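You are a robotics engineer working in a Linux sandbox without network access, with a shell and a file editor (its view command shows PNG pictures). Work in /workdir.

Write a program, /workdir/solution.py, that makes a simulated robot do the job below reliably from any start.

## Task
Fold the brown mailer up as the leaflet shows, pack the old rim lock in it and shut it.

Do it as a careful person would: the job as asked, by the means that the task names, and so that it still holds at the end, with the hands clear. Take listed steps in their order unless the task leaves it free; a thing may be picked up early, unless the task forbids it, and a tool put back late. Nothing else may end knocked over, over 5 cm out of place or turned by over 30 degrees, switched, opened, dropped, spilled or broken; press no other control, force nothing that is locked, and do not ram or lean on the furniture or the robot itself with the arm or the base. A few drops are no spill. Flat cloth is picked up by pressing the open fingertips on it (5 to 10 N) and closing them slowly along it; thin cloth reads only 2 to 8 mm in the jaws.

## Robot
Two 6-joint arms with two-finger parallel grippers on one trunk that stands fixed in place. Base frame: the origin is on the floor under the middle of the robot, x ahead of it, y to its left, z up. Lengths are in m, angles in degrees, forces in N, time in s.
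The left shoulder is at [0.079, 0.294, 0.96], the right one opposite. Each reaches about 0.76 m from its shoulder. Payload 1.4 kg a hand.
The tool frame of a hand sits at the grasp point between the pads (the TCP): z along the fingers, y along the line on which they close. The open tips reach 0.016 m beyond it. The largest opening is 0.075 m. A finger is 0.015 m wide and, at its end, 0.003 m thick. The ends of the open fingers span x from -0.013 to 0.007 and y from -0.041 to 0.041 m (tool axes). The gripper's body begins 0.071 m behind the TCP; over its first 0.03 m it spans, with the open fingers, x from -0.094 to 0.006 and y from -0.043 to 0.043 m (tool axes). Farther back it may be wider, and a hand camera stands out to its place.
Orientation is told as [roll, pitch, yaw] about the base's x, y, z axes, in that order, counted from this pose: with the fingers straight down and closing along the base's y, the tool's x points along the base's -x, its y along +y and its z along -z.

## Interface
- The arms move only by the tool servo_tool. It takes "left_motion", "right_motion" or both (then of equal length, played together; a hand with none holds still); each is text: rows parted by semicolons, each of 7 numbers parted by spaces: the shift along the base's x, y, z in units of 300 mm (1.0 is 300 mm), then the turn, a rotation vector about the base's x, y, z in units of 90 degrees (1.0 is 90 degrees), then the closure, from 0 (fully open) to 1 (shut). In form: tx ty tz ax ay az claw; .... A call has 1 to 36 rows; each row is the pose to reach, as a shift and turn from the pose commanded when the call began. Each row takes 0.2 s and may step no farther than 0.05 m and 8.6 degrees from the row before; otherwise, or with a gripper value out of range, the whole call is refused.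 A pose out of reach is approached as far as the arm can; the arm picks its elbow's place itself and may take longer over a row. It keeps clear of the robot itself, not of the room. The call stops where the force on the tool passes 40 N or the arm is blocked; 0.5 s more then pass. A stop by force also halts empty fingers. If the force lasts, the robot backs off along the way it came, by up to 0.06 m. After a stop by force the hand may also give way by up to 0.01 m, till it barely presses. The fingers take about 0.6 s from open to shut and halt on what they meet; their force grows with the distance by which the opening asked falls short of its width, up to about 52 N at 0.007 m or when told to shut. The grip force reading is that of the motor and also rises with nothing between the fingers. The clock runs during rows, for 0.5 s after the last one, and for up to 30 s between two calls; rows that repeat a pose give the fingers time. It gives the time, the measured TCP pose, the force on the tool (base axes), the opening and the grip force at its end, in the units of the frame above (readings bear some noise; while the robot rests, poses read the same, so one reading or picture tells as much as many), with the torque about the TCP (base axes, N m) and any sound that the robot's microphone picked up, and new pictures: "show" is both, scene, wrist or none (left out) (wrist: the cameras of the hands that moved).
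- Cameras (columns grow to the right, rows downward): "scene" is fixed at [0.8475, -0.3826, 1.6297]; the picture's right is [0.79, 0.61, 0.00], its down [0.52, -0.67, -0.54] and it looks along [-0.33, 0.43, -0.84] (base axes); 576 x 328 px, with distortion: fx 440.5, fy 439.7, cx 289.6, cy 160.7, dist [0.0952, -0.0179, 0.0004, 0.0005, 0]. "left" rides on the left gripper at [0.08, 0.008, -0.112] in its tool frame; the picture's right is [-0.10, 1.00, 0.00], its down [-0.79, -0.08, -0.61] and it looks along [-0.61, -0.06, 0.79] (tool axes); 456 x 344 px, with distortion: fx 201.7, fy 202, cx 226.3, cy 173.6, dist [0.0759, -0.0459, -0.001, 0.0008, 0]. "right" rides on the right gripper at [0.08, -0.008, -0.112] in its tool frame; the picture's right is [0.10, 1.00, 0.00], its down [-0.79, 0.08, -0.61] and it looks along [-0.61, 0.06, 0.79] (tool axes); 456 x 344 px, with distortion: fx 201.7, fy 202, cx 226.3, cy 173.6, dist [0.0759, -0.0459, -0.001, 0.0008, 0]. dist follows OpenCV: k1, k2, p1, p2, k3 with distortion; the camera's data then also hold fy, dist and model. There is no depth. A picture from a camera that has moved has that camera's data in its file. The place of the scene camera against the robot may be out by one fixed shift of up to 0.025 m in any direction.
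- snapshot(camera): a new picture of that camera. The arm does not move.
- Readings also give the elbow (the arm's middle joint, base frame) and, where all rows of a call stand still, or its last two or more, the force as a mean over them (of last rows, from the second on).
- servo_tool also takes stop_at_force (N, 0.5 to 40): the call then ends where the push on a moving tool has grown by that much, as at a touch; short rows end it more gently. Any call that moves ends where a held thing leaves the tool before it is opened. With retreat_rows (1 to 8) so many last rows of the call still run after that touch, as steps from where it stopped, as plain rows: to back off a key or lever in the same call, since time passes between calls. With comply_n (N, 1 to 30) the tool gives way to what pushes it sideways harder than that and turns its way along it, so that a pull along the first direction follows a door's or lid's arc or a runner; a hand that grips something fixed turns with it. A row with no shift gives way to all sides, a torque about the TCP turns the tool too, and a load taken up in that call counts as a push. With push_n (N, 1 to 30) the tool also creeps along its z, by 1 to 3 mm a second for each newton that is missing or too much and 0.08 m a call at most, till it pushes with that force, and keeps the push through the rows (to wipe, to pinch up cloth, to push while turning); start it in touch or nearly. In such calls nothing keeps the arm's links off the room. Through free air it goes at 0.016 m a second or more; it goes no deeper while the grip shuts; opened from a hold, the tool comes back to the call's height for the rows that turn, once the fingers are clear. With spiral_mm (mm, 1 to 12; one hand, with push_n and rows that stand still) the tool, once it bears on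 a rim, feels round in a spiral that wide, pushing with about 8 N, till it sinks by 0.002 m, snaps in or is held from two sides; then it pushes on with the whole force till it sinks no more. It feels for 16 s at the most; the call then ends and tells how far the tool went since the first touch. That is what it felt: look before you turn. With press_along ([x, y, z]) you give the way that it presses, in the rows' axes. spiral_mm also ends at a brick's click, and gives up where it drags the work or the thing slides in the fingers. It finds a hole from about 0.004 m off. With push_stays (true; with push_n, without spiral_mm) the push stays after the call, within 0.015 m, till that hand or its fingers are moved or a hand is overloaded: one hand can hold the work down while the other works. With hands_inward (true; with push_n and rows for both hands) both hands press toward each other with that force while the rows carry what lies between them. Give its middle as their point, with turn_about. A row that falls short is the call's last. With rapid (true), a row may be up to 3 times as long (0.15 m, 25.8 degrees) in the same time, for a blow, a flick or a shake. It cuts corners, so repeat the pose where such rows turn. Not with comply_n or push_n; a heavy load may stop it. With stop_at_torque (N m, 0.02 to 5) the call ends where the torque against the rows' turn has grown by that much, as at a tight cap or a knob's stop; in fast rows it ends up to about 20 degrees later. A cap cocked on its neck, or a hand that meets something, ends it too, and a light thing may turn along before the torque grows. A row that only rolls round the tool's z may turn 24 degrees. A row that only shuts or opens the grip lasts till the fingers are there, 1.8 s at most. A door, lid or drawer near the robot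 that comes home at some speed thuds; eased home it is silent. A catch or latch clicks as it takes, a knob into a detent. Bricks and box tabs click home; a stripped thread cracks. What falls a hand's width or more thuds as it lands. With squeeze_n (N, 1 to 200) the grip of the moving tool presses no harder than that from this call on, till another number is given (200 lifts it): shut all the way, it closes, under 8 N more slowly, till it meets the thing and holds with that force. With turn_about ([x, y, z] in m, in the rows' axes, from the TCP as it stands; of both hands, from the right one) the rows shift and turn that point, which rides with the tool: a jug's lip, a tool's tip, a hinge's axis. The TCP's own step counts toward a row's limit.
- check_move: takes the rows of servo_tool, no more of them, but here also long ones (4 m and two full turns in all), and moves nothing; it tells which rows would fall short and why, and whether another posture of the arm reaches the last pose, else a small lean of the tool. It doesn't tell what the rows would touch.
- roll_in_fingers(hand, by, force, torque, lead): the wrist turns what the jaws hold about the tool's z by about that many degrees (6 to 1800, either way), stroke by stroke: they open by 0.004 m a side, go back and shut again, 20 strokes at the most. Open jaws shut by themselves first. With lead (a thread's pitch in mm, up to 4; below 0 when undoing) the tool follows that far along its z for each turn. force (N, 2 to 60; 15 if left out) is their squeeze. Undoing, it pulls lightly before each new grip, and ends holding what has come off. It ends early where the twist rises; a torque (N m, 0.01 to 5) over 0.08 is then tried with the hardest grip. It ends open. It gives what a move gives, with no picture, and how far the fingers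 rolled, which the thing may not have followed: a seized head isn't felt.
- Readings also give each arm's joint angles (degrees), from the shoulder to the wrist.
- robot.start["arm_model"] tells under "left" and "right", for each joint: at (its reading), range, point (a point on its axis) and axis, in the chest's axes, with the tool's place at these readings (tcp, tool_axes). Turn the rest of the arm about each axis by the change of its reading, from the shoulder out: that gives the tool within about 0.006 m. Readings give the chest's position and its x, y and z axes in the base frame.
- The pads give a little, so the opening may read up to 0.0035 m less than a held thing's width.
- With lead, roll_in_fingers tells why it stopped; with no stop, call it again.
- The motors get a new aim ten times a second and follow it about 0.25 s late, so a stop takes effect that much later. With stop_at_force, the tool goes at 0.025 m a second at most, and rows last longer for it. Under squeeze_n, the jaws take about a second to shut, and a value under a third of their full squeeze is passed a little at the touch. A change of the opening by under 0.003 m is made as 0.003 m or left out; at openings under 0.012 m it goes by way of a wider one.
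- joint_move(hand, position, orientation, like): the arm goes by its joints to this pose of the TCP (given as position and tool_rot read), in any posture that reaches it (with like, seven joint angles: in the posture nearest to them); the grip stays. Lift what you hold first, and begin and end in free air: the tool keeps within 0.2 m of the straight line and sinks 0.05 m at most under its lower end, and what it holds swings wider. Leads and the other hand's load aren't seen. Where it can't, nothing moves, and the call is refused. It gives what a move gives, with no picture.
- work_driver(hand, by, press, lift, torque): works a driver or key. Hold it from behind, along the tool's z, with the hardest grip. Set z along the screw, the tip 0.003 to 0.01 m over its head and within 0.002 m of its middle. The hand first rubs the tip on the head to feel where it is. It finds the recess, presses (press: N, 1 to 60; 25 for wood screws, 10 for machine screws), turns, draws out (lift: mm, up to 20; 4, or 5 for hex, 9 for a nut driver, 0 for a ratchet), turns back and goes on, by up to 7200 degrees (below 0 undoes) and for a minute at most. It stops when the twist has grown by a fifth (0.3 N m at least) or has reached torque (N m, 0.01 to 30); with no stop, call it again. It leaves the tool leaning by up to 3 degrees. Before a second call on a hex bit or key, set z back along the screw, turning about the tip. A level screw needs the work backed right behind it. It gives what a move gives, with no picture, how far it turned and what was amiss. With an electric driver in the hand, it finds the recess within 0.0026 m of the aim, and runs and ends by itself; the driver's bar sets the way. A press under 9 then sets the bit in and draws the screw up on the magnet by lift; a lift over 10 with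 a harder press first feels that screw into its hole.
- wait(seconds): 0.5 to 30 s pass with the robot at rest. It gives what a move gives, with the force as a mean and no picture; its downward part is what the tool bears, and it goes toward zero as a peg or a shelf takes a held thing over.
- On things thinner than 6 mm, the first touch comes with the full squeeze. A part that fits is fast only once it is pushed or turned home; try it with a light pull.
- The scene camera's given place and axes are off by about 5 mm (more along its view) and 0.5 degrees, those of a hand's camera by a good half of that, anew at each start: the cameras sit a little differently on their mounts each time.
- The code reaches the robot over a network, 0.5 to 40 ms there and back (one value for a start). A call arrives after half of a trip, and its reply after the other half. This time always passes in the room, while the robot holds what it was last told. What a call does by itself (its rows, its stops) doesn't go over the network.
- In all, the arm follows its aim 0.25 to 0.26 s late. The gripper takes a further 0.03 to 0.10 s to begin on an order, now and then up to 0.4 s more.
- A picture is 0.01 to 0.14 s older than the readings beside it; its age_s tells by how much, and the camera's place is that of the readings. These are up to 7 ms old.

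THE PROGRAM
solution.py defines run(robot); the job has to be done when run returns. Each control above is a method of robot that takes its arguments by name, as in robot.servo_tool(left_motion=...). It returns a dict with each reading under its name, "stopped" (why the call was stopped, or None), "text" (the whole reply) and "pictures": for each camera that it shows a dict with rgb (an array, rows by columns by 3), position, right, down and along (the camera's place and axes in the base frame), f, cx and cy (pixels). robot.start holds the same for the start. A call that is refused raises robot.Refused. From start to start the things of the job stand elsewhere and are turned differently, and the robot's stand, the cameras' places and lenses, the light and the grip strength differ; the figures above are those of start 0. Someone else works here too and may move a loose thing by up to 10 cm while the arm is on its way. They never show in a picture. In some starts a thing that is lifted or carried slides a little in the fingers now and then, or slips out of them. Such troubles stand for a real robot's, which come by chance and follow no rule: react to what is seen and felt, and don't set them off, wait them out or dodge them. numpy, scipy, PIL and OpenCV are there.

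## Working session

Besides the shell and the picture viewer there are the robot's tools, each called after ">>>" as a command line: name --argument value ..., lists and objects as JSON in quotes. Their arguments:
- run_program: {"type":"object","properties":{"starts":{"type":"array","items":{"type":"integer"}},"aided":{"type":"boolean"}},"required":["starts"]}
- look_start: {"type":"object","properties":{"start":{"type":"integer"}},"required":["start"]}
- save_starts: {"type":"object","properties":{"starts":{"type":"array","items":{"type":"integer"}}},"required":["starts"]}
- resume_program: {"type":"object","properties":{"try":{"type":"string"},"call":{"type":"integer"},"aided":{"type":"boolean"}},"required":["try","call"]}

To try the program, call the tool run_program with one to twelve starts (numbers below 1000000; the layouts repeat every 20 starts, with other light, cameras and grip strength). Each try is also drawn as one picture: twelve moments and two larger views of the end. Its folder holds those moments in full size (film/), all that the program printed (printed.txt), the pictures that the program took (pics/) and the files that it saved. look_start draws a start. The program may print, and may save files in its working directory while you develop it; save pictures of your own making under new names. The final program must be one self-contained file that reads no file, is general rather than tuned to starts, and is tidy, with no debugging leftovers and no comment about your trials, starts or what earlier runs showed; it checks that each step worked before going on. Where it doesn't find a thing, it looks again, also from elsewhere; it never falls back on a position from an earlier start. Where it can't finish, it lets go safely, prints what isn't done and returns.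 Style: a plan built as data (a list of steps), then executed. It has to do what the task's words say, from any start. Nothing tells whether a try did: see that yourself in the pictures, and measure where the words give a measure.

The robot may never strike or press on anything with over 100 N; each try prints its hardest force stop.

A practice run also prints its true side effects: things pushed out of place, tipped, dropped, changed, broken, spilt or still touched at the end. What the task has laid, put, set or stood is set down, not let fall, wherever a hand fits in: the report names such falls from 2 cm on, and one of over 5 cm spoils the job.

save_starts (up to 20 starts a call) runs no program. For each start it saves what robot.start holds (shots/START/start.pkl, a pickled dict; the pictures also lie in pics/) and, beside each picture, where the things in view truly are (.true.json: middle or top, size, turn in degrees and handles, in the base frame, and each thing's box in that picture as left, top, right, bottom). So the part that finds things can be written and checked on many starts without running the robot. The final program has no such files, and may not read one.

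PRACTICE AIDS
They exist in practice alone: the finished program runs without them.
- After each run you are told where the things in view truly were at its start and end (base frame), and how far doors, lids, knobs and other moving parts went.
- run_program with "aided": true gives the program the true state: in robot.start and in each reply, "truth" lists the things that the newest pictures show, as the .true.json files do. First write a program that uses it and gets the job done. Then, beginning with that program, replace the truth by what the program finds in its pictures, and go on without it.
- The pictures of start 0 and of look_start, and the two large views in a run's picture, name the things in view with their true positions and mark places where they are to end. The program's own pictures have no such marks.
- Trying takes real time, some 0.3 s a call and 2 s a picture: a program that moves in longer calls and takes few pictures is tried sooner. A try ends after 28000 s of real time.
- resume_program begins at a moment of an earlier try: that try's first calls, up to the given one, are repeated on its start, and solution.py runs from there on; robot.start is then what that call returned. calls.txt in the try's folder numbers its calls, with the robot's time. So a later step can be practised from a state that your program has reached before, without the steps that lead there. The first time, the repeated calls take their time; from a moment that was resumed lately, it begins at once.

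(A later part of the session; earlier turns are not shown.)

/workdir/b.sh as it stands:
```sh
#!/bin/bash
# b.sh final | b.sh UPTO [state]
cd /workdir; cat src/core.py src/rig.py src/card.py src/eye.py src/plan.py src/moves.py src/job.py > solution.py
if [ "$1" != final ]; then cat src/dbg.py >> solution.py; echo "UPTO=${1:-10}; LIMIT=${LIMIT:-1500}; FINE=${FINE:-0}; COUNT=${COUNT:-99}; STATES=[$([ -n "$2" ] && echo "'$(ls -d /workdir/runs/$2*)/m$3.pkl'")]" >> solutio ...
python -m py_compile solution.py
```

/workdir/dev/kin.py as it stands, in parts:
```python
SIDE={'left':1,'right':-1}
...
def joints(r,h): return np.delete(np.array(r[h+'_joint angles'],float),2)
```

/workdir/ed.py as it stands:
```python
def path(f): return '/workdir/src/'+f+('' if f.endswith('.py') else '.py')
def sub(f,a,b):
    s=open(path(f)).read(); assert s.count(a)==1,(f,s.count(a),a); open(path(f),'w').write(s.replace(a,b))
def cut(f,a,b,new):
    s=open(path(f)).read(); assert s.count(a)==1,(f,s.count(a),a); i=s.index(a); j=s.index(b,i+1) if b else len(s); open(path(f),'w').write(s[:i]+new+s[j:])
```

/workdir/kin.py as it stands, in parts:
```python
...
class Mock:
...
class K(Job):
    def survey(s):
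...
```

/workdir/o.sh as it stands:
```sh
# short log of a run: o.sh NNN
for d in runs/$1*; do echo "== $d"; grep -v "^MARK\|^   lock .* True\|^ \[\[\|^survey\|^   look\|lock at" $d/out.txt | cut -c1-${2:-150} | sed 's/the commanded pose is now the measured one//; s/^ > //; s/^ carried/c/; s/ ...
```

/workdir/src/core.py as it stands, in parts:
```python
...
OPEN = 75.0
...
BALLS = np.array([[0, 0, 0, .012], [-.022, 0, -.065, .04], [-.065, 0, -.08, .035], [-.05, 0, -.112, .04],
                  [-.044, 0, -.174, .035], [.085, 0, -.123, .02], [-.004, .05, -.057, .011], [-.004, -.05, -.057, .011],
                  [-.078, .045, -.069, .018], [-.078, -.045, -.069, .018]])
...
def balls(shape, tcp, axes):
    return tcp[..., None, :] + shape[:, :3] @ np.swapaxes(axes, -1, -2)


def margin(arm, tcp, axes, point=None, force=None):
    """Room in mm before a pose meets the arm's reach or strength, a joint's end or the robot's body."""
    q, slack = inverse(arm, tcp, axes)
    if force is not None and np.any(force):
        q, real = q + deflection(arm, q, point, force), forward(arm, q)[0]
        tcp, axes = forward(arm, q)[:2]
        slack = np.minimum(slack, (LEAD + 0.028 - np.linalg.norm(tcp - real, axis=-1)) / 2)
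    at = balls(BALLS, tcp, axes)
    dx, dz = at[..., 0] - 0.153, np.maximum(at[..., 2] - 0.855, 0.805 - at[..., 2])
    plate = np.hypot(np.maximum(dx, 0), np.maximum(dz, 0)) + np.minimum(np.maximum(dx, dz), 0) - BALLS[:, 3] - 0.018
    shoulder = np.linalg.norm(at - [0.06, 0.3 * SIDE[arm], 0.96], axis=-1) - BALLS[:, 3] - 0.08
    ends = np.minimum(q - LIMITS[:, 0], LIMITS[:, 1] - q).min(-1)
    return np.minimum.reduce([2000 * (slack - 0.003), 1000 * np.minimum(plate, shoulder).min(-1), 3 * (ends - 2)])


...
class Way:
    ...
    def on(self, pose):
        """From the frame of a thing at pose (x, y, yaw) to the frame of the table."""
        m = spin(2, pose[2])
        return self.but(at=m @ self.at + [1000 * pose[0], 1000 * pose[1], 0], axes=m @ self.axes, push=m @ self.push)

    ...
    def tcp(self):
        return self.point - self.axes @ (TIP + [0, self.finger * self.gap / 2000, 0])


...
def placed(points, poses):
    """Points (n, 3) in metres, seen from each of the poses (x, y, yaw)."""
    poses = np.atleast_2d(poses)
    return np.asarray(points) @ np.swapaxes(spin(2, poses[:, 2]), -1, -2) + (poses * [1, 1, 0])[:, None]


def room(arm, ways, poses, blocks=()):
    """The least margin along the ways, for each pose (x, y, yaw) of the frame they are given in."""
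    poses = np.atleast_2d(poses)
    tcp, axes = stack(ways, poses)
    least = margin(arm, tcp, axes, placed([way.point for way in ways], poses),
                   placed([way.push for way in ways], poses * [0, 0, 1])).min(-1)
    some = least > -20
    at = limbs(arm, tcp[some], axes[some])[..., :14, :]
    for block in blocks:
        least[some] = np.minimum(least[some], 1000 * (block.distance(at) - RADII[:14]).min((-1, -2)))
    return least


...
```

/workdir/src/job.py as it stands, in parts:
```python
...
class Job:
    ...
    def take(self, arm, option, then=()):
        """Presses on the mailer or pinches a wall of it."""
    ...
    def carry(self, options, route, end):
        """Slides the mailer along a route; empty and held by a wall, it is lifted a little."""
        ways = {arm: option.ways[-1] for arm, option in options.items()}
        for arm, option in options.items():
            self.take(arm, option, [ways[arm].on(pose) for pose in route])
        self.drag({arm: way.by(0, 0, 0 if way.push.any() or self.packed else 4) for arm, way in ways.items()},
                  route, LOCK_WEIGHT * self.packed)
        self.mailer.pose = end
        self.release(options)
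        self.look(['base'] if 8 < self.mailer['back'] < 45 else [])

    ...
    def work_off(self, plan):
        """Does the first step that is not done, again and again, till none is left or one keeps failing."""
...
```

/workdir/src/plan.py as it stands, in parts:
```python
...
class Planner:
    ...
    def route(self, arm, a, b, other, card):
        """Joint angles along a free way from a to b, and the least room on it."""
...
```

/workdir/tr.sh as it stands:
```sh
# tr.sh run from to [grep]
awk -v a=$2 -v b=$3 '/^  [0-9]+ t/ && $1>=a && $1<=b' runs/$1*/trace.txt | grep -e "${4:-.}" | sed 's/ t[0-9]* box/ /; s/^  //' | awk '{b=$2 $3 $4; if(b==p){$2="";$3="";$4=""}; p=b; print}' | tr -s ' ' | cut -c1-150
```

```bash
cd /workdir && cat > /tmp/p.py <<'E'
from ed import *
sub('core',"return tcp[..., None, :] + shape[:, :3] @","return tcp[..., None, :] + shape[..., :3] @")
sub('core',"def margin(arm, tcp, axes, point=None, force=None):","def margin(arm, tcp, axes, gap=OPEN, point=None, force=None):")
sub('core',"    at = balls(BALLS, tcp, axes)\n","    at = balls(BALLS + np.multiply.outer(np.subtract(gap, OPEN) / 3000, np.sign(BALLS) * (0, 1, 0, 0)), tcp, axes)\n")
sub('core',"least = margin(arm, tcp, axes, placed([way.point for way in ways], poses),","least = margin(arm, tcp, axes, [way.gap for way in ways], placed([way.point for way in ways], poses),")
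E
python /tmp/p.py; grep -n "margin(" src/*.py | grep -v "def \|margins" | cut -c1-140; export OMP_NUM_THREADS=1; (python kin.py 13 8 > /tmp/k0.txt 2>&1 & python kin.py 6 2 16 > /tmp/k1.txt 2>&1; wait; cat /tmp/k0.txt /tmp/k1.txt | cut -c1-400)
```

```text
src/core.py:245:    least = margin(arm, tcp, axes, [way.gap for way in ways], placed([way.point for way in ways], poses),
src/plan.py:247:        return np.minimum.reduce([1000 * (np.min(gaps, 0) - radii).min(-1), 3 * margin(arm, tcp, axes) + 6,
src/plan.py:272:        some = (margin(arm, tcp, axes) > 12) & ((axes @ SIGHT)[:, 2] < -0.55)
13 [lr2 47 18 -87] [lr2 47 18 -68] [l3 39 17 -68] 1r13 2r12 [l8 44 17 22] 3l25 4r15 [l10 44 12 -98] 4l25 4r25 4r25 5l25 5r23 7r14 [l3 39 9 -98] 8l25 8r21 [l6 44 7 -143] 9r25 10r25 | t605 cpu105 calls299 looks55
8 [lr1 26 28 -25] !m-8 !m-8 !m-8 [lr7 33 22 0] 1r25 2r24 3l11 [l12 38 22 -90] 4l25 4r25 4l25 4r23 5l24 5r14 [l17 33 25 90] 7l24 8l17 8r16 [l7 33 25 165] 9l25 10l25 | t571 cpu49 calls277 looks51
6 [l4 39 1 -20] !c-21 1r25 2r25 3l25 [l8 44 4 -95] 4l25 4l25 4r25 4r18 5l25 5r25 7r17 [l4 39 9 -95] 8l25 8r25 [l3 39 9 -140] 9r25 10r25 | t542 cpu44 calls263 looks47
2 [lr7 31 19 -7] 1r10 2r9 3l13 [l10 38 24 -82] 4r25 4r25 4l15 4l14 [l3 41 19 -82] 5l23 5r16 [l15 33 22 83] 7l25 8r15 8l15 [l5 33 22 158] 9l25 10l25 | t561 cpu48 calls275 looks50
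16 [lr6 34 6 -47] 1r9 [lr3 31 4 -32] 2r25 3l22 [l11 41 11 -92] 4r25 4l25 4r24 4l16 5r25 5l17 [l6 36 16 -122] 7r25 8l25 8r18 9r24 10r25 | t563 cpu37 calls268 looks49
```

```bash
cd /workdir && cat > a_.py <<'E'
import kin,traceback,sys
from kin import *
for i in (6,8):
    J=kin.J=K(Mock(i)); J.i=i; J.eyes.view=lambda *a:None; J.survey()
    class L(list):
        def append(s,x):
            if x.startswith('!'): print(i,x,[f.name for f in traceback.extract_stack()[-8:-2]],[(h,J.arms.aim[h].at.round(),J.arms.aim[h].joints(h).round()) for h in SIDE])
            if x.startswith('1'): raise KeyError
    J.o=L()
    try: J.work_off(PLAN)
    except KeyError: pass
E
OMP_NUM_THREADS=1 python a_.py 2>&1 | cut -c1-330
```

```text
6 !c-21 ['station', 'carry', 'carry', 'release', 'do', '<lambda>'] [('left', array([354.,  -8., -21.]), array([ 46.,  52.,  86.,  40.,  78., -64.])), ('right', array([ 492., -102.,  226.]), array([ 19.,  35.,  61.,  74.,  62., -98.]))]
8 !m-8 ['station', 'carry', 'carry', 'take', 'do', '<lambda>'] [('left', array([315., 425.,   3.]), array([-24.,  24., 132.,  25.,  80., -94.])), ('right', array([247., 280.,  93.]), array([73., 56., 57., 28., 95.,  6.]))]
8 !m-8 ['station', 'carry', 'carry', 'take', 'do', '<lambda>'] [('left', array([315., 425.,   3.]), array([-24.,  24., 132.,  25.,  80., -94.])), ('right', array([247., 280.,  15.]), array([73., 63., 63., 16., 95.,  6.]))]
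8 !m-8 ['attempt', 'station', 'station', 'carry', 'carry', 'drag'] [('left', array([315., 425.,   3.]), array([-24.,  24., 132.,  25.,  80., -94.])), ('right', array([247., 280.,   3.]), array([73., 64., 64., 15., 95.,  6.]))]
```

```bash
cd /workdir && cat > /tmp/p.py <<'E'
from ed import *
sub('job',"self.take(arm, option, [ways[arm].on(pose) for pose in route])","self.take(arm, option, [ways[arm].on(pose) for pose in route] + [option.ways[0].on(route[-1])])")
E
python /tmp/p.py; rm -rf /tmp/src_085; cp -r src /tmp/src_085; FINE=0 LIMIT=2600 ./b.sh 10
```

```text
(no output)
```

>>> run_program --starts '[24,26,28,30,31,33]' --aided true

```text
start 24: the program ran to its end; ended at 1015 s after 663 calls; force stops 0; side effects: none; picture: runs/085_start24/film.png
truly, at the start (base frame, m): brown mailer middle [0.292, 0.089, 0.741], turned -10.0 degrees; old rim lock middle [0.548, -0.125, 0.75], turned 168.0 degrees; brown mailer inside top [0.292, 0.093, 0.743], turned -10.0 degrees; brown mailer right lid wing middle [0.409, 0.217, 0.741], turned to 0.0 degrees (shut 90.0, open 0.0); brown mailer lid middle [0.316, 0.232, 0.741], turned to -0.0 degrees (shut 90.0, open 0.0); brown mailer tuck flap middle [0.328, 0.3, 0.741], turned to -0.0 degrees (shut 90.0, open 0.0); brown mailer back wall middle [0.304, 0.162, 0.741], turned to -0.0 degrees (shut 90.0, open 0.0); brown mailer right back ear middle [0.408, 0.142, 0.741], turned to 0.0 degrees (shut 90.0, open 0.0); brown mailer left lid wing middle [0.224, 0.249, 0.741], turned to 0.0 degrees (shut 90.0, open 0.0); brown mailer right outer wall middle [0.402, 0.07, 0.741], turned to -0.0 degrees (shut 90.0, open 0.0); mailer leaflet middle [0.592, 0.34, 0.873], turned -51.0 degrees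; brown mailer right wall top middle [0.429, 0.065, 0.741], turned to 0.0 degrees (shut 90.0, open 0.0); brown mailer left back ear middle [0.199, 0.178, 0.741], turned to 0.0 degrees (shut 90.0, open 0.0); brown mailer right inner wall middle [0.455, 0.061, 0.741], turned to 0.0 degrees (shut 90.0, open 0.0); brown mailer left outer wall middle [0.181, 0.108, 0.741], turned to -0.0 degrees (shut 90.0, open 0.0); brown mailer right front ear middle [0.384, 0.0, 0.741], turned to -0.0 degrees (shut 90.0, open 0.0)
truly, at the end (base frame, m): brown mailer inside top [0.39, 0.064, 0.743], turned -134.0 degrees; brown mailer right wall top middle [0.328, 0.005, 0.789], turned to 90.9 degrees (shut 90.0, open 0.0); brown mailer left wall top middle [0.446, 0.128, 0.789], turned to 93.7 degrees (shut 90.0, open 0.0); brown mailer right lid wing middle [0.333, 0.01, 0.77], turned to 88.6 degrees (shut 90.0, open 0.0); brown mailer right outer wall middle [0.325, 0.003, 0.766], turned to 89.4 degrees (shut 90.0, open 0.0); brown mailer right inner wall middle [0.33, 0.008, 0.766], turned to 88.3 degrees (shut 90.0, open 0.0); brown mailer left lid wing middle [0.441, 0.122, 0.77], turned to 89.8 degrees (shut 90.0, open 0.0); brown mailer lid middle [0.387, 0.066, 0.787], turned to 91.5 degrees (shut 90.0, open 0.0); brown mailer left outer wall middle [0.448, 0.13, 0.766], turned to 89.4 degrees (shut 90.0, open 0.0); brown mailer left inner wall middle [0.443, 0.125, 0.766], turned to 85.5 degrees (shut 90.0, open 0.0); brown mailer front wall middle [0.351, 0.101, 0.765], turned to 89.2 degrees (shut 90.0, open 0.0); brown mailer tuck flap middle [0.353, 0.099, 0.764], turned to 87.9 degrees (shut 90.0, open 0.0); brown mailer back wall middle [0.422, 0.032, 0.766], turned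 to 91.3 degrees (shut 90.0, open 0.0); mailer leaflet middle [0.592, 0.34, 0.873], turned -51.0 degrees
truly, parts that move: brown mailer right lid wing turns from 90 (shut) to 0 (open) degrees: 0 at the start, 0 to 142 on the way, 88.6 at the end; brown mailer lid turns from 90 (shut) to 0 (open) degrees: -0 at the start, -37.6 to 91.5 on the way, 91.5 at the end; brown mailer tuck flap turns from 90 (shut) to 0 (open) degrees: -0 at the start, -0 to 120.6 on the way, 87.9 at the end; brown mailer back wall turns from 90 (shut) to 0 (open) degrees: -0 at the start, -0 to 160.5 on the way, 91.3 at the end; brown mailer right back ear turns from 90 (shut) to 0 (open) degrees: 0 at the start, -78.1 to 138.1 on the way, 89.4 at the end; brown mailer left lid wing turns from 90 (shut) to 0 (open) degrees: 0 at the start, 0 to 151.8 on the way, 89.8 at the end; brown mailer right outer wall turns from 90 (shut) to 0 (open) degrees: -0 at the start, -0 to 90 on the way, 89.4 at the end; brown mailer right wall top turns from 90 (shut) to 0 (open) degrees: 0 at the start, 0 to 97.9 on the way, 90.9 at the end
pack the lock: the lock has moved
pack the lock: the lock has moved

start 26: the program ran to its end; ended at 267 s after 158 calls; force stops 0; side effects: none; picture: runs/085_start26/film.png
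truly, at the start (base frame, m): brown mailer middle [0.44, 0.061, 0.741], turned -20.0 degrees; old rim lock middle [0.625, -0.109, 0.75], turned -138.0 degrees; brown mailer inside top [0.441, 0.065, 0.743], turned -20.0 degrees; brown mailer left inner wall middle [0.283, 0.118, 0.741], turned to 0.0 degrees (shut 90.0, open 0.0); brown mailer left wall top middle [0.308, 0.109, 0.741], turned to -0.0 degrees (shut 90.0, open 0.0); brown mailer left outer wall middle [0.334, 0.1, 0.741], turned to -0.0 degrees (shut 90.0, open 0.0); brown mailer left back ear middle [0.365, 0.165, 0.741], turned to 0.0 degrees (shut 90.0, open 0.0); brown mailer left front ear middle [0.315, 0.03, 0.741], turned to -0.0 degrees (shut 90.0, open 0.0); brown mailer left lid wing middle [0.401, 0.231, 0.741], turned to 0.0 degrees (shut 90.0, open 0.0); brown mailer back wall middle [0.465, 0.131, 0.741], turned to -0.0 degrees (shut 90.0, open 0.0); brown mailer lid middle [0.489, 0.198, 0.741], turned to -0.0 degrees (shut 90.0, open 0.0); brown mailer front wall middle [0.415, -0.007, 0.741], turned to 0.0 degrees (shut 90.0, open 0.0); brown mailer tuck flap middle [0.513, 0.262, 0.741], turned to -0.0 degrees (shut 90.0, open 0.0); brown mailer right front ear middle [0.515, -0.043, 0.741], turned to -0.0 degrees (shut 90.0, open 0.0); brown mailer right back ear middle [0.564, 0.093, 0.741], turned to 0.0 degrees (shut 90.0, open 0.0); brown mailer right outer wall middle [0.546, 0.023, 0.741], turned to -0.0 degrees (shut 90.0, open 0.0)
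truly, at the end (base frame, m): brown mailer middle [0.394, 0.013, 0.758], turned -22.0 degrees; old rim lock middle [0.625, -0.109, 0.75], turned -138.0 degrees; brown mailer inside top [0.395, 0.017, 0.759], turned -22.0 degrees; brown mailer left lid wing middle [0.359, 0.181, 0.742], turned to 0.0 degrees (shut 90.0, open 0.0); brown mailer lid middle [0.446, 0.145, 0.742], turned to 0.5 degrees (shut 90.0, open 0.0); brown mailer left back ear middle [0.321, 0.116, 0.742], turned to 0.0 degrees (shut 90.0, open 0.0); brown mailer back wall middle [0.42, 0.079, 0.742], turned to 19.5 degrees (shut 90.0, open 0.0); brown mailer left front ear middle [0.27, -0.011, 0.783], turned to 0.0 degrees (shut 90.0, open 0.0); brown mailer tuck flap middle [0.472, 0.209, 0.742], turned to -0.0 degrees (shut 90.0, open 0.0); brown mailer front wall middle [0.369, -0.051, 0.784], turned to 1.4 degrees (shut 90.0, open 0.0); brown mailer left outer wall middle [0.289, 0.054, 0.759], turned to 1.4 degrees (shut 90.0, open 0.0); brown mailer left wall top middle [0.264, 0.065, 0.76], turned to -0.0 degrees (shut 90.0, open 0.0); brown mailer left inner wall middle [0.239, 0.075, 0.76], turned to -0.0 degrees (shut 90.0, open 0.0); brown mailer right lid wing middle [0.534, 0.112, 0.742], turned to 0.0 degrees (shut 90.0, open 0.0); brown mailer right back ear middle [0.518, 0.038, 0.742], turned to 0.0 degrees (shut 90.0, open 0.0); brown mailer right front ear middle [0.468, -0.089, 0.783], turned to 0.0 degrees (shut 90.0, open 0.0)
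truly, parts that move: brown mailer left inner wall turns from 90 (shut) to 0 (open) degrees: 0 at the start, 0 to 0 on the way, -0 at the end; brown mailer left wall top turns from 90 (shut) to 0 (open) degrees: -0 at the start, -0 to -0 on the way, -0 at the end; brown mailer left outer wall turns from 90 (shut) to 0 (open) degrees: -0 at the start, -0 to 1.5 on the way, 1.4 at the end; brown mailer left back ear turns from 90 (shut) to 0 (open) degrees: 0 at the start, 0 to 0 on the way, 0 at the end; brown mailer left front ear turns from 90 (shut) to 0 (open) degrees: -0 at the start, -0 to -0 on the way, 0 at the end; brown mailer left lid wing turns from 90 (shut) to 0 (open) degrees: 0 at the start, 0 to 0 on the way, 0 at the end; brown mailer back wall turns from 90 (shut) to 0 (open) degrees: -0 at the start, -0 to 43.6 on the way, 19.5 at the end; brown mailer lid turns from 90 (shut) to 0 (open) degrees: -0 at the start, -0 to 0.6 on the way, 0.5 at the end

start 28: the program ran to its end; ended at 953 s after 646 calls; force stops 0; side effects: none; picture: runs/085_start28/film.png
truly, at the start (base frame, m): brown mailer middle [0.247, 0.28, 0.741], turned -25.0 degrees; old rim lock middle [0.545, 0.376, 0.75], turned -109.0 degrees; brown mailer inside top [0.248, 0.284, 0.743], turned -25.0 degrees; brown mailer back wall middle [0.278, 0.347, 0.741], turned to -0.0 degrees (shut 90.0, open 0.0); brown mailer left back ear middle [0.182, 0.391, 0.741], turned to 0.0 degrees (shut 90.0, open 0.0); brown mailer lid middle [0.309, 0.412, 0.741], turned to -0.0 degrees (shut 90.0, open 0.0); brown mailer left outer wall middle [0.145, 0.328, 0.741], turned to -0.0 degrees (shut 90.0, open 0.0); brown mailer left lid wing middle [0.224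, 0.453, 0.741], turned to 0.0 degrees (shut 90.0, open 0.0); brown mailer left wall top middle [0.12, 0.34, 0.741], turned to -0.0 degrees (shut 90.0, open 0.0); brown mailer front wall middle [0.216, 0.214, 0.741], turned to 0.0 degrees (shut 90.0, open 0.0); brown mailer left inner wall middle [0.096, 0.351, 0.741], turned to 0.0 degrees (shut 90.0, open 0.0); brown mailer right back ear middle [0.373, 0.3, 0.741], turned to 0.0 degrees (shut 90.0, open 0.0); brown mailer left front ear middle [0.12, 0.26, 0.741], turned to -0.0 degrees (shut 90.0, open 0.0); brown mailer tuck flap middle [0.338, 0.473, 0.741], turned to -0.0 degrees (shut 90.0, open 0.0); brown mailer right lid wing middle [0.394, 0.373, 0.741], turned to 0.0 degrees (shut 90.0, open 0.0); brown mailer right outer wall middle [0.349, 0.232, 0.741], turned to -0.0 degrees (shut 90.0, open 0.0)
truly, at the end (base frame, m): brown mailer middle [0.329, 0.279, 0.741], turned -2.0 degrees; brown mailer front wall middle [0.327, 0.229, 0.765], turned to 89.2 degrees (shut 90.0, open 0.0); brown mailer tuck flap middle [0.327, 0.232, 0.764], turned to 87.9 degrees (shut 90.0, open 0.0); brown mailer lid middle [0.329, 0.279, 0.787], turned to 91.5 degrees (shut 90.0, open 0.0); brown mailer right wall top middle [0.414, 0.275, 0.79], turned to 76.6 degrees (shut 90.0, open 0.0); brown mailer right lid wing middle [0.406, 0.276, 0.77], turned to 90.0 degrees (shut 90.0, open 0.0); brown mailer left wall top middle [0.243, 0.282, 0.789], turned to 90.8 degrees (shut 90.0, open 0.0); brown mailer right inner wall middle [0.41, 0.275, 0.768], turned to 102.3 degrees (shut 90.0, open 0.0); brown mailer right outer wall middle [0.417, 0.275, 0.766], turned to 89.6 degrees (shut 90.0, open 0.0); brown mailer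 left inner wall middle [0.247, 0.282, 0.766], turned to 88.3 degrees (shut 90.0, open 0.0); brown mailer left outer wall middle [0.24, 0.282, 0.766], turned to 89.4 degrees (shut 90.0, open 0.0); brown mailer back wall middle [0.331, 0.327, 0.766], turned to 91.3 degrees (shut 90.0, open 0.0)
truly, parts that move: brown mailer back wall turns from 90 (shut) to 0 (open) degrees: -0 at the start, -0 to 161.3 on the way, 91.3 at the end; brown mailer left back ear turns from 90 (shut) to 0 (open) degrees: 0 at the start, -78.9 to 148 on the way, 89.4 at the end; brown mailer lid turns from 90 (shut) to 0 (open) degrees: -0 at the start, -42.2 to 91.5 on the way, 91.5 at the end; brown mailer left outer wall turns from 90 (shut) to 0 (open) degrees: -0 at the start, -0 to 90 on the way, 89.4 at the end; brown mailer left lid wing turns from 90 (shut) to 0 (open) degrees: 0 at the start, -1.5 to 152.4 on the way, 89.8 at the end; brown mailer left wall top turns from 90 (shut) to 0 (open) degrees: -0 at the start, -0 to 93.4 on the way, 90.8 at the end; brown mailer front wall turns from 90 (shut) to 0 (open) degrees: 0 at the start, 0 to 116.2 on the way, 89.2 at the end; brown mailer left inner wall turns from 90 (shut) to 0 (open) degrees: 0 at the start, 0 to 111.3 on the way, 88.3 at the end
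fold the tuck flap: a pose was out of reach

start 30: the program ran to its end; ended at 856 s after 551 calls; force stops 0; side effects: none; picture: runs/085_start30/film.png
truly, at the start (base frame, m): brown mailer middle [0.361, 0.056, 0.741], turned -31.0 degrees; old rim lock middle [0.535, -0.128, 0.75], turned 63.0 degrees; brown mailer inside top [0.363, 0.059, 0.743], turned -31.0 degrees; brown mailer left outer wall middle [0.265, 0.113, 0.741], turned to -0.0 degrees (shut 90.0, open 0.0); brown mailer left wall top middle [0.241, 0.127, 0.741], turned to -0.0 degrees (shut 90.0, open 0.0); brown mailer left inner wall middle [0.218, 0.141, 0.741], turned to 0.0 degrees (shut 90.0, open 0.0); brown mailer left front ear middle [0.233, 0.048, 0.741], turned to -0.0 degrees (shut 90.0, open 0.0); brown mailer left back ear middle [0.307, 0.172, 0.741], turned to 0.0 degrees (shut 90.0, open 0.0); brown mailer front wall middle [0.324, -0.007, 0.741], turned to 0.0 degrees (shut 90.0, open 0.0); brown mailer back wall middle [0.399, 0.119, 0.741], turned to -0.0 degrees (shut 90.0, open 0.0); brown mailer left lid wing middle [0.355, 0.23, 0.741], turned to 0.0 degrees (shut 90.0, open 0.0); brown mailer lid middle [0.436, 0.181, 0.741], turned to -0.0 degrees (shut 90.0, open 0.0); brown mailer right outer wall middle [0.458, -0.001, 0.741], turned to -0.0 degrees (shut 90.0, open 0.0); brown mailer right front ear middle [0.416, -0.06, 0.741], turned to -0.0 degrees (shut 90.0, open 0.0); brown mailer right back ear middle [0.489, 0.064, 0.741], turned to 0.0 degrees (shut 90.0, open 0.0); brown mailer tuck flap middle [0.471, 0.24, 0.741], turned to -0.0 degrees (shut 90.0, open 0.0)
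truly, at the end (base frame, m): brown mailer middle [0.39, 0.019, 0.741], turned -93.0 degrees; old rim lock middle [0.391, 0.031, 0.753], turned 86.0 degrees; brown mailer inside top [0.394, 0.019, 0.743], turned -93.0 degrees; brown mailer left wall top middle [0.395, 0.104, 0.789], turned to 93.8 degrees (shut 90.0, open 0.0); brown mailer left lid wing middle [0.465, 0.109, 0.834], turned to -0.0 degrees (shut 90.0, open 0.0); brown mailer left outer wall middle [0.395, 0.108, 0.766], turned to 89.4 degrees (shut 90.0, open 0.0); brown mailer left inner wall middle [0.394, 0.1, 0.766], turned to 85.3 degrees (shut 90.0, open 0.0); brown mailer tuck flap middle [0.488, 0.013, 0.895], turned to -1.2 degrees (shut 90.0, open 0.0); brown mailer lid middle [0.459, 0.015, 0.833], turned to -24.4 degrees (shut 90.0, open 0.0); brown mailer front wall middle [0.34, 0.022, 0.765], turned to 89.4 degrees (shut 90.0, open 0.0); brown mailer right lid wing middle [0.455, -0.079, 0.834], turned to -1.3 degrees (shut 90.0, open 0.0); brown mailer back wall middle [0.439, 0.016, 0.766], turned to 89.5 degrees (shut 90.0, open 0.0); brown mailer right wall top middle [0.384, -0.066, 0.79], turned to 86.0 degrees (shut 90.0, open 0.0); brown mailer right outer wall middle [0.384, -0.069, 0.766], turned to 89.4 degrees (shut 90.0, open 0.0); brown mailer right inner wall middle [0.385, -0.062, 0.767], turned to 93.1 degrees (shut 90.0, open 0.0); mailer leaflet middle [0.513, 0.375, 0.873], turned -41.0 degrees
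truly, parts that move: brown mailer left outer wall turns from 90 (shut) to 0 (open) degrees: -0 at the start, -0 to 90.3 on the way, 89.4 at the end; brown mailer left wall top turns from 90 (shut) to 0 (open) degrees: -0 at the start, -1.4 to 98.3 on the way, 93.8 at the end; brown mailer left inner wall turns from 90 (shut) to 0 (open) degrees: 0 at the start, -0.4 to 112.2 on the way, 85.3 at the end; brown mailer left front ear turns from 90 (shut) to 0 (open) degrees: -0 at the start, -32.1 to 149.8 on the way, 89.4 at the end; brown mailer left back ear turns from 90 (shut) to 0 (open) degrees: 0 at the start, -77.1 to 150.9 on the way, 89.4 at the end; brown mailer front wall turns from 90 (shut) to 0 (open) degrees: 0 at the start, 0 to 113.7 on the way, 89.4 at the end; brown mailer back wall turns from 90 (shut) to 0 (open) degrees: -0 at the start, -0 to 160.2 on the way, 89.5 at the end; brown mailer left lid wing turns from 90 (shut) to 0 (open) degrees: 0 at the start, 0 to 0.1 on the way, -0 at the end
fold the left wing in: the fingers missed the card
fold the left wing in: the fingers missed the card
fold the left wing in: the fingers missed the card
fold the left wing in: the fingers missed the card
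fold the left wing in: the fingers missed the card

start 31: the program ran to its end; ended at 1038 s after 663 calls; force stops 0; side effects: none; picture: runs/085_start31/film.png
truly, at the start (base frame, m): brown mailer middle [0.407, 0.002, 0.741], turned -49.0 degrees; old rim lock middle [0.64, -0.132, 0.75], turned 96.0 degrees; brown mailer inside top [0.41, 0.005, 0.743], turned -49.0 degrees; brown mailer left inner wall middle [0.297, 0.127, 0.741], turned to 0.0 degrees (shut 90.0, open 0.0); brown mailer left wall top middle [0.315, 0.107, 0.741], turned to -0.0 degrees (shut 90.0, open 0.0); brown mailer left outer wall middle [0.333, 0.087, 0.741], turned to -0.0 degrees (shut 90.0, open 0.0); brown mailer left back ear middle [0.391, 0.13, 0.741], turned to 0.0 degrees (shut 90.0, open 0.0); brown mailer left front ear middle [0.283, 0.034, 0.741], turned to -0.0 degrees (shut 90.0, open 0.0); brown mailer left lid wing middle [0.455, 0.17, 0.741], turned to 0.0 degrees (shut 90.0, open 0.0); brown mailer back wall middle [0.463, 0.051, 0.741], turned to -0.0 degrees (shut 90.0, open 0.0); brown mailer front wall middle [0.353, -0.046, 0.741], turned to 0.0 degrees (shut 90.0, open 0.0); brown mailer lid middle [0.517, 0.098, 0.741], turned to -0.0 degrees (shut 90.0, open 0.0); brown mailer tuck flap middle [0.568, 0.143, 0.741], turned to -0.0 degrees (shut 90.0, open 0.0); brown mailer right back ear middle [0.532, -0.03, 0.741], turned to 0.0 degrees (shut 90.0, open 0.0); brown mailer right outer wall middle [0.482, -0.082, 0.741], turned to -0.0 degrees (shut 90.0, open 0.0); brown mailer right front ear middle [0.423, -0.125, 0.741], turned to -0.0 degrees (shut 90.0, open 0.0)
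truly, at the end (base frame, m): brown mailer inside top [0.387, 0.056, 0.743], turned -140.0 degrees; brown mailer left wall top middle [0.45, 0.114, 0.789], turned to 93.9 degrees (shut 90.0, open 0.0); brown mailer left lid wing middle [0.443, 0.108, 0.77], turned to 92.7 degrees (shut 90.0, open 0.0); brown mailer left outer wall middle [0.452, 0.116, 0.766], turned to 89.4 degrees (shut 90.0, open 0.0); brown mailer left inner wall middle [0.447, 0.111, 0.766], turned to 85.2 degrees (shut 90.0, open 0.0); brown mailer lid middle [0.384, 0.059, 0.787], turned to 91.4 degrees (shut 90.0, open 0.0); brown mailer front wall middle [0.352, 0.098, 0.765], turned to 89.1 degrees (shut 90.0, open 0.0); brown mailer right wall top middle [0.319, 0.005, 0.789], turned to 91.5 degrees (shut 90.0, open 0.0); brown mailer back wall middle [0.415, 0.022, 0.766], turned to 91.4 degrees (shut 90.0, open 0.0); brown mailer right lid wing middle [0.325, 0.01, 0.77], turned to 88.6 degrees (shut 90.0, open 0.0); brown mailer right outer wall middle [0.316, 0.003, 0.766], turned to 89.4 degrees (shut 90.0, open 0.0); brown mailer right inner wall middle [0.322, 0.007, 0.766], turned to 87.6 degrees (shut 90.0, open 0.0); mailer leaflet middle [0.616, 0.404, 0.873], turned -42.0 degrees
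truly, parts that move: brown mailer left inner wall turns from 90 (shut) to 0 (open) degrees: 0 at the start, 0 to 111.6 on the way, 85.2 at the end; brown mailer left wall top turns from 90 (shut) to 0 (open) degrees: -0 at the start, -0 to 98.3 on the way, 93.9 at the end; brown mailer left outer wall turns from 90 (shut) to 0 (open) degrees: -0 at the start, -0 to 90 on the way, 89.4 at the end; brown mailer left back ear turns from 90 (shut) to 0 (open) degrees: 0 at the start, -75.3 to 163.4 on the way, 89.4 at the end; brown mailer left front ear turns from 90 (shut) to 0 (open) degrees: -0 at the start, -0 to 147.8 on the way, 89.4 at the end; brown mailer left lid wing turns from 90 (shut) to 0 (open) degrees: 0 at the start, 0 to 157.1 on the way, 92.7 at the end; brown mailer back wall turns from 90 (shut) to 0 (open) degrees: -0 at the start, -0 to 159.7 on the way, 91.4 at the end; brown mailer front wall turns from 90 (shut) to 0 (open) degrees: 0 at the start, 0 to 96.2 on the way, 89.1 at the end
fold the left wing in: the card did not give way

start 33: the program ran to its end; ended at 1761 s after 1101 calls; force stops 0; side effects: none; picture: runs/085_start33/film.png
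truly, at the start (base frame, m): brown mailer middle [0.495, 0.178, 0.741], turned -104.0 degrees; old rim lock middle [0.537, -0.188, 0.75], turned -57.0 degrees; brown mailer inside top [0.499, 0.177, 0.743], turned -104.0 degrees; brown mailer front wall middle [0.424, 0.196, 0.741], turned to 0.0 degrees (shut 90.0, open 0.0); brown mailer left front ear middle [0.451, 0.298, 0.741], turned to -0.0 degrees (shut 90.0, open 0.0); brown mailer right front ear middle [0.4, 0.093, 0.741], turned to -0.0 degrees (shut 90.0, open 0.0); brown mailer left outer wall middle [0.522, 0.287, 0.741], turned to -0.0 degrees (shut 90.0, open 0.0); brown mailer right outer wall middle [0.468, 0.069, 0.741], turned to -0.0 degrees (shut 90.0, open 0.0); brown mailer left wall top middle [0.529, 0.314, 0.741], turned to -0.0 degrees (shut 90.0, open 0.0); brown mailer right wall top middle [0.461, 0.042, 0.741], turned to 0.0 degrees (shut 90.0, open 0.0); brown mailer left inner wall middle [0.535, 0.34, 0.741], turned to 0.0 degrees (shut 90.0, open 0.0); brown mailer right inner wall middle [0.455, 0.017, 0.741], turned to 0.0 degrees (shut 90.0, open 0.0); brown mailer back wall middle [0.567, 0.16, 0.741], turned to -0.0 degrees (shut 90.0, open 0.0); brown mailer left back ear middle [0.591, 0.264, 0.741], turned to 0.0 degrees (shut 90.0, open 0.0); brown mailer right back ear middle [0.54, 0.058, 0.741], turned to 0.0 degrees (shut 90.0, open 0.0); brown mailer lid middle [0.636, 0.143, 0.741], turned to -0.0 degrees (shut 90.0, open 0.0)
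truly, at the end (base frame, m): brown mailer inside top [0.495, 0.117, 0.743], turned 147.0 degrees; brown mailer right wall top middle [0.425, 0.167, 0.789], turned to 93.7 degrees (shut 90.0, open 0.0); brown mailer right lid wing middle [0.432, 0.163, 0.77], turned to 89.6 degrees (shut 90.0, open 0.0); brown mailer right outer wall middle [0.423, 0.169, 0.766], turned to 89.4 degrees (shut 90.0, open 0.0); brown mailer right inner wall middle [0.429, 0.165, 0.766], turned to 85.4 degrees (shut 90.0, open 0.0); brown mailer lid middle [0.497, 0.121, 0.787], turned to 91.3 degrees (shut 90.0, open 0.0); brown mailer back wall middle [0.47, 0.08, 0.766], turned to 91.5 degrees (shut 90.0, open 0.0); brown mailer front wall middle [0.524, 0.163, 0.765], turned to 89.0 degrees (shut 90.0, open 0.0); brown mailer left wall top middle [0.568, 0.074, 0.789], turned to 93.3 degrees (shut 90.0, open 0.0); brown mailer left inner wall middle [0.565, 0.077, 0.766], turned to 85.8 degrees (shut 90.0, open 0.0); brown mailer left outer wall middle [0.571, 0.073, 0.766], turned to 89.4 degrees (shut 90.0, open 0.0)
truly, parts that move: brown mailer front wall turns from 90 (shut) to 0 (open) degrees: 0 at the start, 0 to 89.9 on the way, 89 at the end; brown mailer left front ear turns from 90 (shut) to 0 (open) degrees: -0 at the start, -0 to 143.2 on the way, 89.4 at the end; brown mailer right front ear turns from 90 (shut) to 0 (open) degrees: -0 at the start, -0 to 147.6 on the way, 89.4 at the end; brown mailer left outer wall turns from 90 (shut) to 0 (open) degrees: -0 at the start, -3.5 to 90.3 on the way, 89.4 at the end; brown mailer right outer wall turns from 90 (shut) to 0 (open) degrees: -0 at the start, -0 to 90 on the way, 89.4 at the end; brown mailer left wall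 top turns from 90 (shut) to 0 (open) degrees: -0 at the start, -0 to 98.3 on the way, 93.3 at the end; brown mailer right wall top turns from 90 (shut) to 0 (open) degrees: 0 at the start, 0 to 98.2 on the way, 93.7 at the end; brown mailer left inner wall turns from 90 (shut) to 0 (open) degrees: 0 at the start, 0 to 111.6 on the way, 85.8 at the end
raise the front wall: stopped in row 1 (right hand): the arm was blocked (hand on something outside); the commanded pose is now the measured one
raise the front wall: stopped in row 1 (right hand): the arm was blocked (hand on something outside); the commanded pose is now the measured one
raise the front wall: stopped in row 1 (right hand): the arm was blocked (hand on something outside); the commanded pose is now the measured one
raise the front wall: the lock may be in the way
fold the left back ear in: the card did not give way
```

```bash
cd /workdir; bash o.sh 085 130
```

```text
== runs/085_start24
c left(0 160 3)+right(120 0 3) 2 to(315 87 -26) miss(-9 -4 7); c left(0 160 3)+right(120 0 3) 2 to(309 75 -37) miss(-2 -8 2); c left(0 0 3) 5 to(312 -57 -35) miss(1 3 3); c left(0 160 3)+right(120 0 3) 4 to(315 -105 -32) miss(0 16 -2); crease: right m25 3/3; front wall: right m25 3/3; back wall: left m17 12/2; c left(45 -54 15) 13 to(414 -112 -89) miss(-3 1 1); left back ear: left m25 3/4; right back ear: right m25 3/0; left front ear: left m25 6/5; right front ear: right m19 7/0; right wall: right m25 1/10; 407 click; left wall: left m25 4/13; 439 click; c left(-25 -54 15) 10 to(387 90 -103) miss(-12 3 0); pack the lock: right m25 1/0; TROUBLE 482 the lock has moved; pack the lock: right m9 1/0; TROUBLE 500 the lock has moved; pack the lock: right m24 5/4; left wing: left m25 3/4; right wing: right m14 5/1; c left(25 -50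 31) 3 to(388 66 -134) miss(0 -1 1); tuck flap: right m25 5/0; shut the lid: right m25 5/None; END t1015 real1520 []; 
== runs/085_start26
c left(0 0 3) 4 to(399 12 -20) miss(-6 -2 -2); crease: right m25 22/3; crease: right m24 22/3; crease: right m24 22/3; crease: right m24 22/3; crease: right m24 22/3; END t267 real386 ['crease', 'front wall']; 
== runs/085_start28
c left(0 160 3)+right(0 0 3) 1 to(261 280 -25) miss(-3 2 -1); c left(0 160 3)+right(0 0 3) 6 to(316 243 0) miss(-20 0 -11); crease: right m12 5/3; front wall: right m11 0/3; c left(25 -54 15) 3 to(326 218 6) miss(-1 3 -1); back wall: left m18 6/8; c left(25 -54 15) 12 to(401 256 -81) miss(-1 -1 0); right front ear: right m25 0/0; right back ear: right m25 3/0; left back ear: left m23 5/8; left front ear: left m19 7/8; left wall: left m23 4/8; 370 click; c left(25 -54 15) 1 to(418 257 -77) miss(-7 -4 -1); right wall: right m20 2/10; 422 click; c left(25 -54 15) 16 to(331 251 87) miss(-2 5 0); pack the lock: left m25 4/4; left wing: right m16 0/8; right wing: left m14 4/7; 535 left : row 19 (row 19: the arm would meet the robot's body;  short by 0.007 m and 4.0 degre (-38 -41 0 131 79 62 -6) (65 50; c left(25 -50 31) 7 to(330 280 -4) miss(-3 0 -1); tuck flap: left m24 0/0; shut the lid: left m22 0/None; tuck flap: left m25 0/0; 633 left : row 16 (row 16: joint 4 at its end (1 is at the shoulder);  short by 0.005 m and 3.0 (35 41 0 82 87 124 65) (-17 -1 ; 634 left : row 1 (row 1: joint 4 at its end (1 is at the shoulder);  short by 0.008 m and 3.0 d (36 43 0 82 87 125 65) (-17 -1 ; 635 left : row 1 (row 1: joint 4 at its end (1 is at the shoulder);  short by 0.009 m and 3.0 d (37 46 0 82 88 126 65) (-17 -1 ; 636 left : row 1 (row 1: joint 4 at its end (1 is at the shoulder);  short by 0.01 m and 4.0 de (39 48 0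 82 88 128 65) (-17 -1 ; TROUBLE 636 a pose was out of reach; 640 left : row 1 (row 1: joint 4 at its end (1 is at the shoulder);  short by 0.016 m and 1.0 d (39 48 0 82 88 128 65) (-17 -1 ; 641 left : row 1 (row 1: joint 4 at its end (1 is at the shoulder);  short by 0.031 m and 0.0 d (39 48 0 82 88 128 65) (-17 -1 ; 642 left : row 1 (row 1: joint 4 at its end (1 is at the shoulder);  short by 0.038 m and 4.0 d (39 48 0 82 88 128 65) (-17 -1 ; 643 right : row 10 (row 10: the arm would meet the other arm;  short by 0.045 m and 5.0 degrees (39 48 0 82 88 128 65) (30 4 0 ; END t953 real1490 []; 
== runs/085_start30
c left(0 0 3) 7 to(304 -54 -30) miss(15 5 3); c left(0 160 3)+right(120 0 3) 3 to(312 -83 -41) miss(11 -6 -2); c left(0 160 3)+right(120 0 3) 3 to(292 -65 -32) miss(9 3 1); crease: right m15 3/3; front wall: right m12 3/3; back wall: left m16 6/2; c left(45 -54 15) 10 to(349 -7 -120) miss(11 -3 1); left front ear: left m25 0/4; left back ear: left m25 3/4; c left(25 -54 15) 7 to(403 66 -89) miss(7 -3 1); right back ear: right m25 3/0; right front ear: right m17 6/9; right wall: right m22 1/10; 383 click; c left(25 -54 15) 4 to(391 18 -96) miss(2 2 0); left wall: left m21 4/13; 437 click; pack the lock: right m15 7/6; left wing: left m15 5/4; TROUBLE 486 the fingers missed the card; left wing: left m16 5/4; TROUBLE 501 the fingers missed the card; left wing: left m16 5/4; TROUBLE 516 the fingers missed the card; left wing: left m16 5/4; TROUBLE 531 the fingers missed the card; left wing: left m16 5/4; TROUBLE 546 the fingers missed the card; END t856 real1242 ['left wing in', 'fold the right wing in']; 
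== runs/085_start31
c left(0 0 3) 4 to(402 -90 -47) miss(10 -17 3); crease: right m25 3/21; front wall: right m25 3/21; c right(-25 -54 15) 12 to(470 6 24) miss(2 -10 -2); back wall: left m24 20/1; left back ear: left m12 1/17; c left(-45 -54 15) 12 to(425 52 -92) miss(17 -12 -3); right back ear: right m25 3/0; left front ear: left m25 0/4; right front ear: right m25 6/17; left wall: left m25 2/13; 338 click; right wall: right m25 1/10; 371 click; c left(25 -54 15) 2 to(460 53 -66) miss(2 -9 -1); bring the lock within reach: right m25 84/None; bring the lock within reach: right m25 84/None; pack the lock: right m14 9/8; c left(25 -50 31) 4 to(403 53 -96) miss(2 -3 -2); left wing: left m25 3/10; TROUBLE 523 the card did not give way; left wing: left m16 5/4; right wing: right m16 5/1; c left(25 -50 31) 3 to(385 53 -139) miss(4 1 -1); tuck flap: right m25 5/0; shut the lid: right m25 5/None; END t1038 real1511 []; 
== runs/085_start33
lock 24 False cov0.00 (-9 13 -2); lock 27 False cov0.00 (-9 13 -2); c left(0 160 3)+right(120 0 3) 2 to(465 184 -87) miss(23 4 -4); c left(-120 0 3)+right(120 0 3) 3 to(449 193 -71) miss(18 6 0); c left(0 160 3)+right(120 0 3) 2 to(429 202 -56) miss(15 5 -4); lock 112 False cov0.08 (-16 28 8); c left(0 0 3) 2 to(379 198 -60) miss(16 -2 -1); lock 130 False cov0.08 (-16 28 8); c left(0 0 3) 1 to(381 206 -60) miss(10 -7 -1); crease: right m10 29/3; 156 right : row 4 (row 4: the arm would meet the robot's body;  short by 0.003 m and 4.0 degree (10 58 0 71 58 70 -49) (65 53 0; lock 173 False cov0.00 (-16 28 8); c left(0 0 3) 1 to(383 195 -63) miss(9 -2 0); lock 190 False cov0.00 (-16 28 8); c left(0 0 3) 1 to(371 209 -63) miss(9 -5 -1); front wall: right m11 39/3; 224 stopped in row 1 (right hand): the arm was blocked (hand on something outside);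  the comman; TROUBLE 224 stopped in row 1 (right hand): the arm was blocked (hand on something outside);  the commanded pose is now the measured; front wall: right m14 39/3; 251 stopped in row 1 (right hand): the arm was blocked (hand on something outside);  the comman; TROUBLE 251 stopped in row 1 (right hand): the arm was blocked (hand on something outside);  the commanded pose is now the measured; front wall: right m10 39/3; 279 stopped in row 1 (right hand): the arm was blocked (hand on something outside);  the comman; TROUBLE 279 stopped in row 1 (right hand): the arm was blocked (hand on something outside);  the commanded pose is now the measured; lock 295 False cov0.00 (-16 28 8); TROUBLE 295 the lock may be in the way; 298 left : row 5 (row 5: joint 4 at its end (1 is at the shoulder);  short by 0.013 m and 0.0 d (28 32 0 66 87 104 -60) (46 0 0; 299 left : row 1 (row 1: joint 4 at its end (1 is at the shoulder);  short by 0.026 m and 0.0 d (28 32 0 66 87 104 -60) (46 0 0; 300 left : row 1 (row 1: joint 4 at its end (1 is at the shoulder);  short by 0.026 m and 3.0 d (28 30 0 64 87 104 -60) (46 0 0; lock 304 False cov0.40 (-16 28 8); lock 304 False cov0.40 (-16 28 8); lock 333 False cov0.00 (26 6 -27); c left(0 0 3) 1 to(386 230 -69) miss(8 -7 -1); c left(0 0 3) 1 to(386 215 -69) miss(8 -3 -1); c left(0 0 3) 1 to(386 229 -69) miss(8 -4 -1); c left(0 0 3) 1 to(386 217 -70) miss(9 -2 0); c left(0 0 3) 1 to(387 206 -69) miss(9 -2 -1); c left(0 0 3) 1 to(376 196 -69) miss(8 -4 0); front wall: right m13 39/3; front wall: right m11 39/3; c left(-120 0 3)+right(120 0 3) 1 to(381 196 -63) miss(9 -2 0); c left(0 0 3) 1 to(376 185 -62) miss(9 -2 0); front wall: right m14 39/3; c left(25 -54 15) 9 to(430 165 26) miss(3 10 0); back wall: left m23 0/6; left front ear: right m13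 7/9; c left(25 -54 15) 10 to(423 138 -95) miss(18 -4 1); left back ear: left m25 3/19; TROUBLE 761 the card did not give way; left back ear: left m25 3/19; right front ear: right m25 0/0; right back ear: right m25 3/0; left wall: left m25 0/13; 870 click; right wall: right m25 0/10; 902 click; pack the lock: right m25 9/8; c left(25 -50 31) 12 to(474 137 89) miss(6 -1 -1); left wing: right m25 0/3; right wing: left m25 0/7; c left(25 -50 31) 4 to(490 122 148) miss(4 -3 -1); tuck flap: left m25 5/0; shut the lid: left m25 5/None; END t1761 real2364 []; 
```

```bash
cd /workdir && grep "look" runs/085_start26/out.txt | cut -c1-120; echo; bash tr.sh 085_start30 478 490 | cut -c1-140; echo; grep "lock\|TROUBLE" runs/085_start24/out.txt | tail -14 | cut -c1-100; echo; sed -n '/^MARK 5[0-9][0-9] .* stage 9/,$p' runs/085_start28/out.txt | grep "look\|MARK" | cut -c1-150
```

```text
   look 8 err(6 4 0) cov1.00 
   look 14 err(8 5 0) cov1.00 
   look 19 err(9 4 0) cov1.00 
   look 24 err(8 4 0) cov1.00 
   look 32 err(7 3 0) cov1.00 
   look 43 err(7 3 1) cov1.00 
   look 47 err(6 3 0) cov1.00 
   look 53 err(7 4 1) cov1.00 
   look 66 err(8 2 1) cov1.00 ba -0/18 tilt 0/18
   look 69 err(8 2 1) cov1.00 ba -0/18 tilt 0/18
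   look 73 err(7 2 0) cov1.00 ba -0/18 tilt 0/18
   look 79 err(7 2 0) cov0.99 ba -0/18 tilt 0/18
   look 89 err(8 2 1) cov1.00 ba -0/18 tilt 0/19
   look 92 err(8 2 1) cov1.00 ba -0/18 tilt 0/19
   look 96 err(7 2 1) cov1.00 ba -0/18 tilt 0/19
   look 102 err(7 2 0) cov0.98 ba -0/18 tilt 0/19
   look 112 err(8 2 1) cov1.00 ba -0/19 tilt 0/19
   look 115 err(8 2 1) cov1.00 ba -0/19 tilt 0/19
   look 119 err(7 1 0) cov1.00 ba -0/19 tilt 0/19
   look 125 err(7 2 1) cov0.98 ba -0/19 tilt 0/19
   look 135 err(8 2 1) cov1.00 ba -0/19 tilt 0/19
   look 138 err(8 2 1) cov1.00 ba -0/19 tilt 0/19
   look 142 err(7 1 1) cov1.00 ba -0/19 tilt 0/19
   look 148 err(7 2 0) cov0.98 ba -0/19 tilt 0/19
   look 158 err(8 2 1) cov1.00 ba -0/20 tilt 0/20

480 (390 19 -93) |r(23 61 210) e(1 -1 -1) w75 
484 |r(25 65 131) e(1 4 5) w75 li=-38
485 |r(23 48 133) e(-1 9 7) w75 li=-29
486 |r(25 38 127) e(1 -1 1) w0 li=-24
487 |r(24 38 126) e(0 0 -1) w0
488 |r(24 38 126) e(0 0 -1) w0
489 |r(41 37 208) e(1 -1 -5) w0
490 |l(-115 -95 221) e(0 0 -2) w75

   lock 482 True cov0.86 (7 -3 0)
TROUBLE 482 the lock has moved
   lock 496 True cov0.62 (9 1 0)
 > pack the lock: right m9 opt 1/0
   lock 500 True cov0.79 (-30 14 40)
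TROUBLE 500 the lock has moved
   lock 514 True cov0.64 (12 -3 6)
 > pack the lock: right m24 opt 5/4
   lock 518 True cov0.81 (10 -1 -4)
    520 lock at (548 -129 750) 168.0
    522 lock at (548 -130 825) 168.0
    523 lock at (378 81 827) -104.0
    528 lock at (377 80 753) -104.0
    600 lock at (377 57 753) -133.0

MARK 543 t819 stage 9
   look 548 err(0 -1 0) cov0.95 rt 90/77 ri 90/102
   look 565 err(1 2 1) cov0.99 rt 90/77 ri 90/102
   look 570 err(2 2 0) cov0.99 rt 90/77 ri 90/102
   look 585 err(0 2 1) cov0.99 rt 90/77 ri 90/102
MARK 585 t882 stage 10
   look 590 err(2 1 1) cov0.99 rt 90/77 ri 90/102
   look 628 err(2 0 0) cov0.98 li 82/92 rt 90/77 ri 90/102
MARK 628 t931 stage 9
   look 631 err(2 0 0) cov0.98 li 82/92 rt 90/77 ri 90/102
MARK 643 t953 stage 9
   look 646 err(1 1 0) cov1.00 rt 90/77 ri 90/102
```

```bash
cd /workdir && bash tr.sh 085_start28 405 646 "rt=\|ri=" | cut -c1-140; echo; bash tr.sh 085_start31 508 524 | cut -c1-140
```

```text
417 (404 255 -77) |l(-48 -50 10) e(-5 -7 -5) w2 ro=14 rt=8 ri=7 tilt=0
418 (407 258 -76) |r(69 -2 19) e(5 -1 -1) w52 |l(-48 -50 10) e(-6 -4 -5) w2 rfe=89 rbe=89 ro=89 rt=98 ri=60
419 (406 254 -78) |r(85 -1 24) e(1 -4 -4) w8 rt=69 ri=111
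422 (405 254 -78) |r(86 -4 8) e(1 -8 -2) w9 rt=82 ri=99
428 (405 252 -79) |r(83 -1 57) e(3 -3 -9) w8 rt=79 ri=101
430 (402 246 -79) |r(83 0 65) e(7 -6 -26) w8 rt=77 ri=103 tilt=3

508 (405 50 -98) |r(32 68 128) e(-2 2 2) w75 
509 |r(35 46 125) e(0 2 -1) w75 li=-16
510 (411 50 -98) |r(35 40 125) e(-1 2 -1) w2 ba=91 li=0 tu=1
511 |r(36 40 124) e(1 2 -2) w2
512 |l(-154 87 165) e(0 -1 -1) w0
516 |l(-103 96 104) e(0 -1 -2) w0
517 (404 41 -97) |l(-89 42 110) e(-18 20 4) w0 |r(36 43 124) e(9 0 -2) w2 lw=54
518 (404 40 -97) |l(-89 42 110) e(-16 19 4) w0 
519 |l(-87 42 110) e(-15 19 4) w0
520 |l(-87 42 110) e(-15 19 4) w0
521 |l(-87 42 110) e(-15 19 4) w0
522 |l(-87 42 110) e(-14 19 4) w0
523 (390 45 -95) |l(-156 33 190) e(0 -2 -1) w0 |r(37 46 124) e(6 -10 -2) w2 li=-3 lw=31
524 |l(-157 33 192) e(-1 0 2) w0
```

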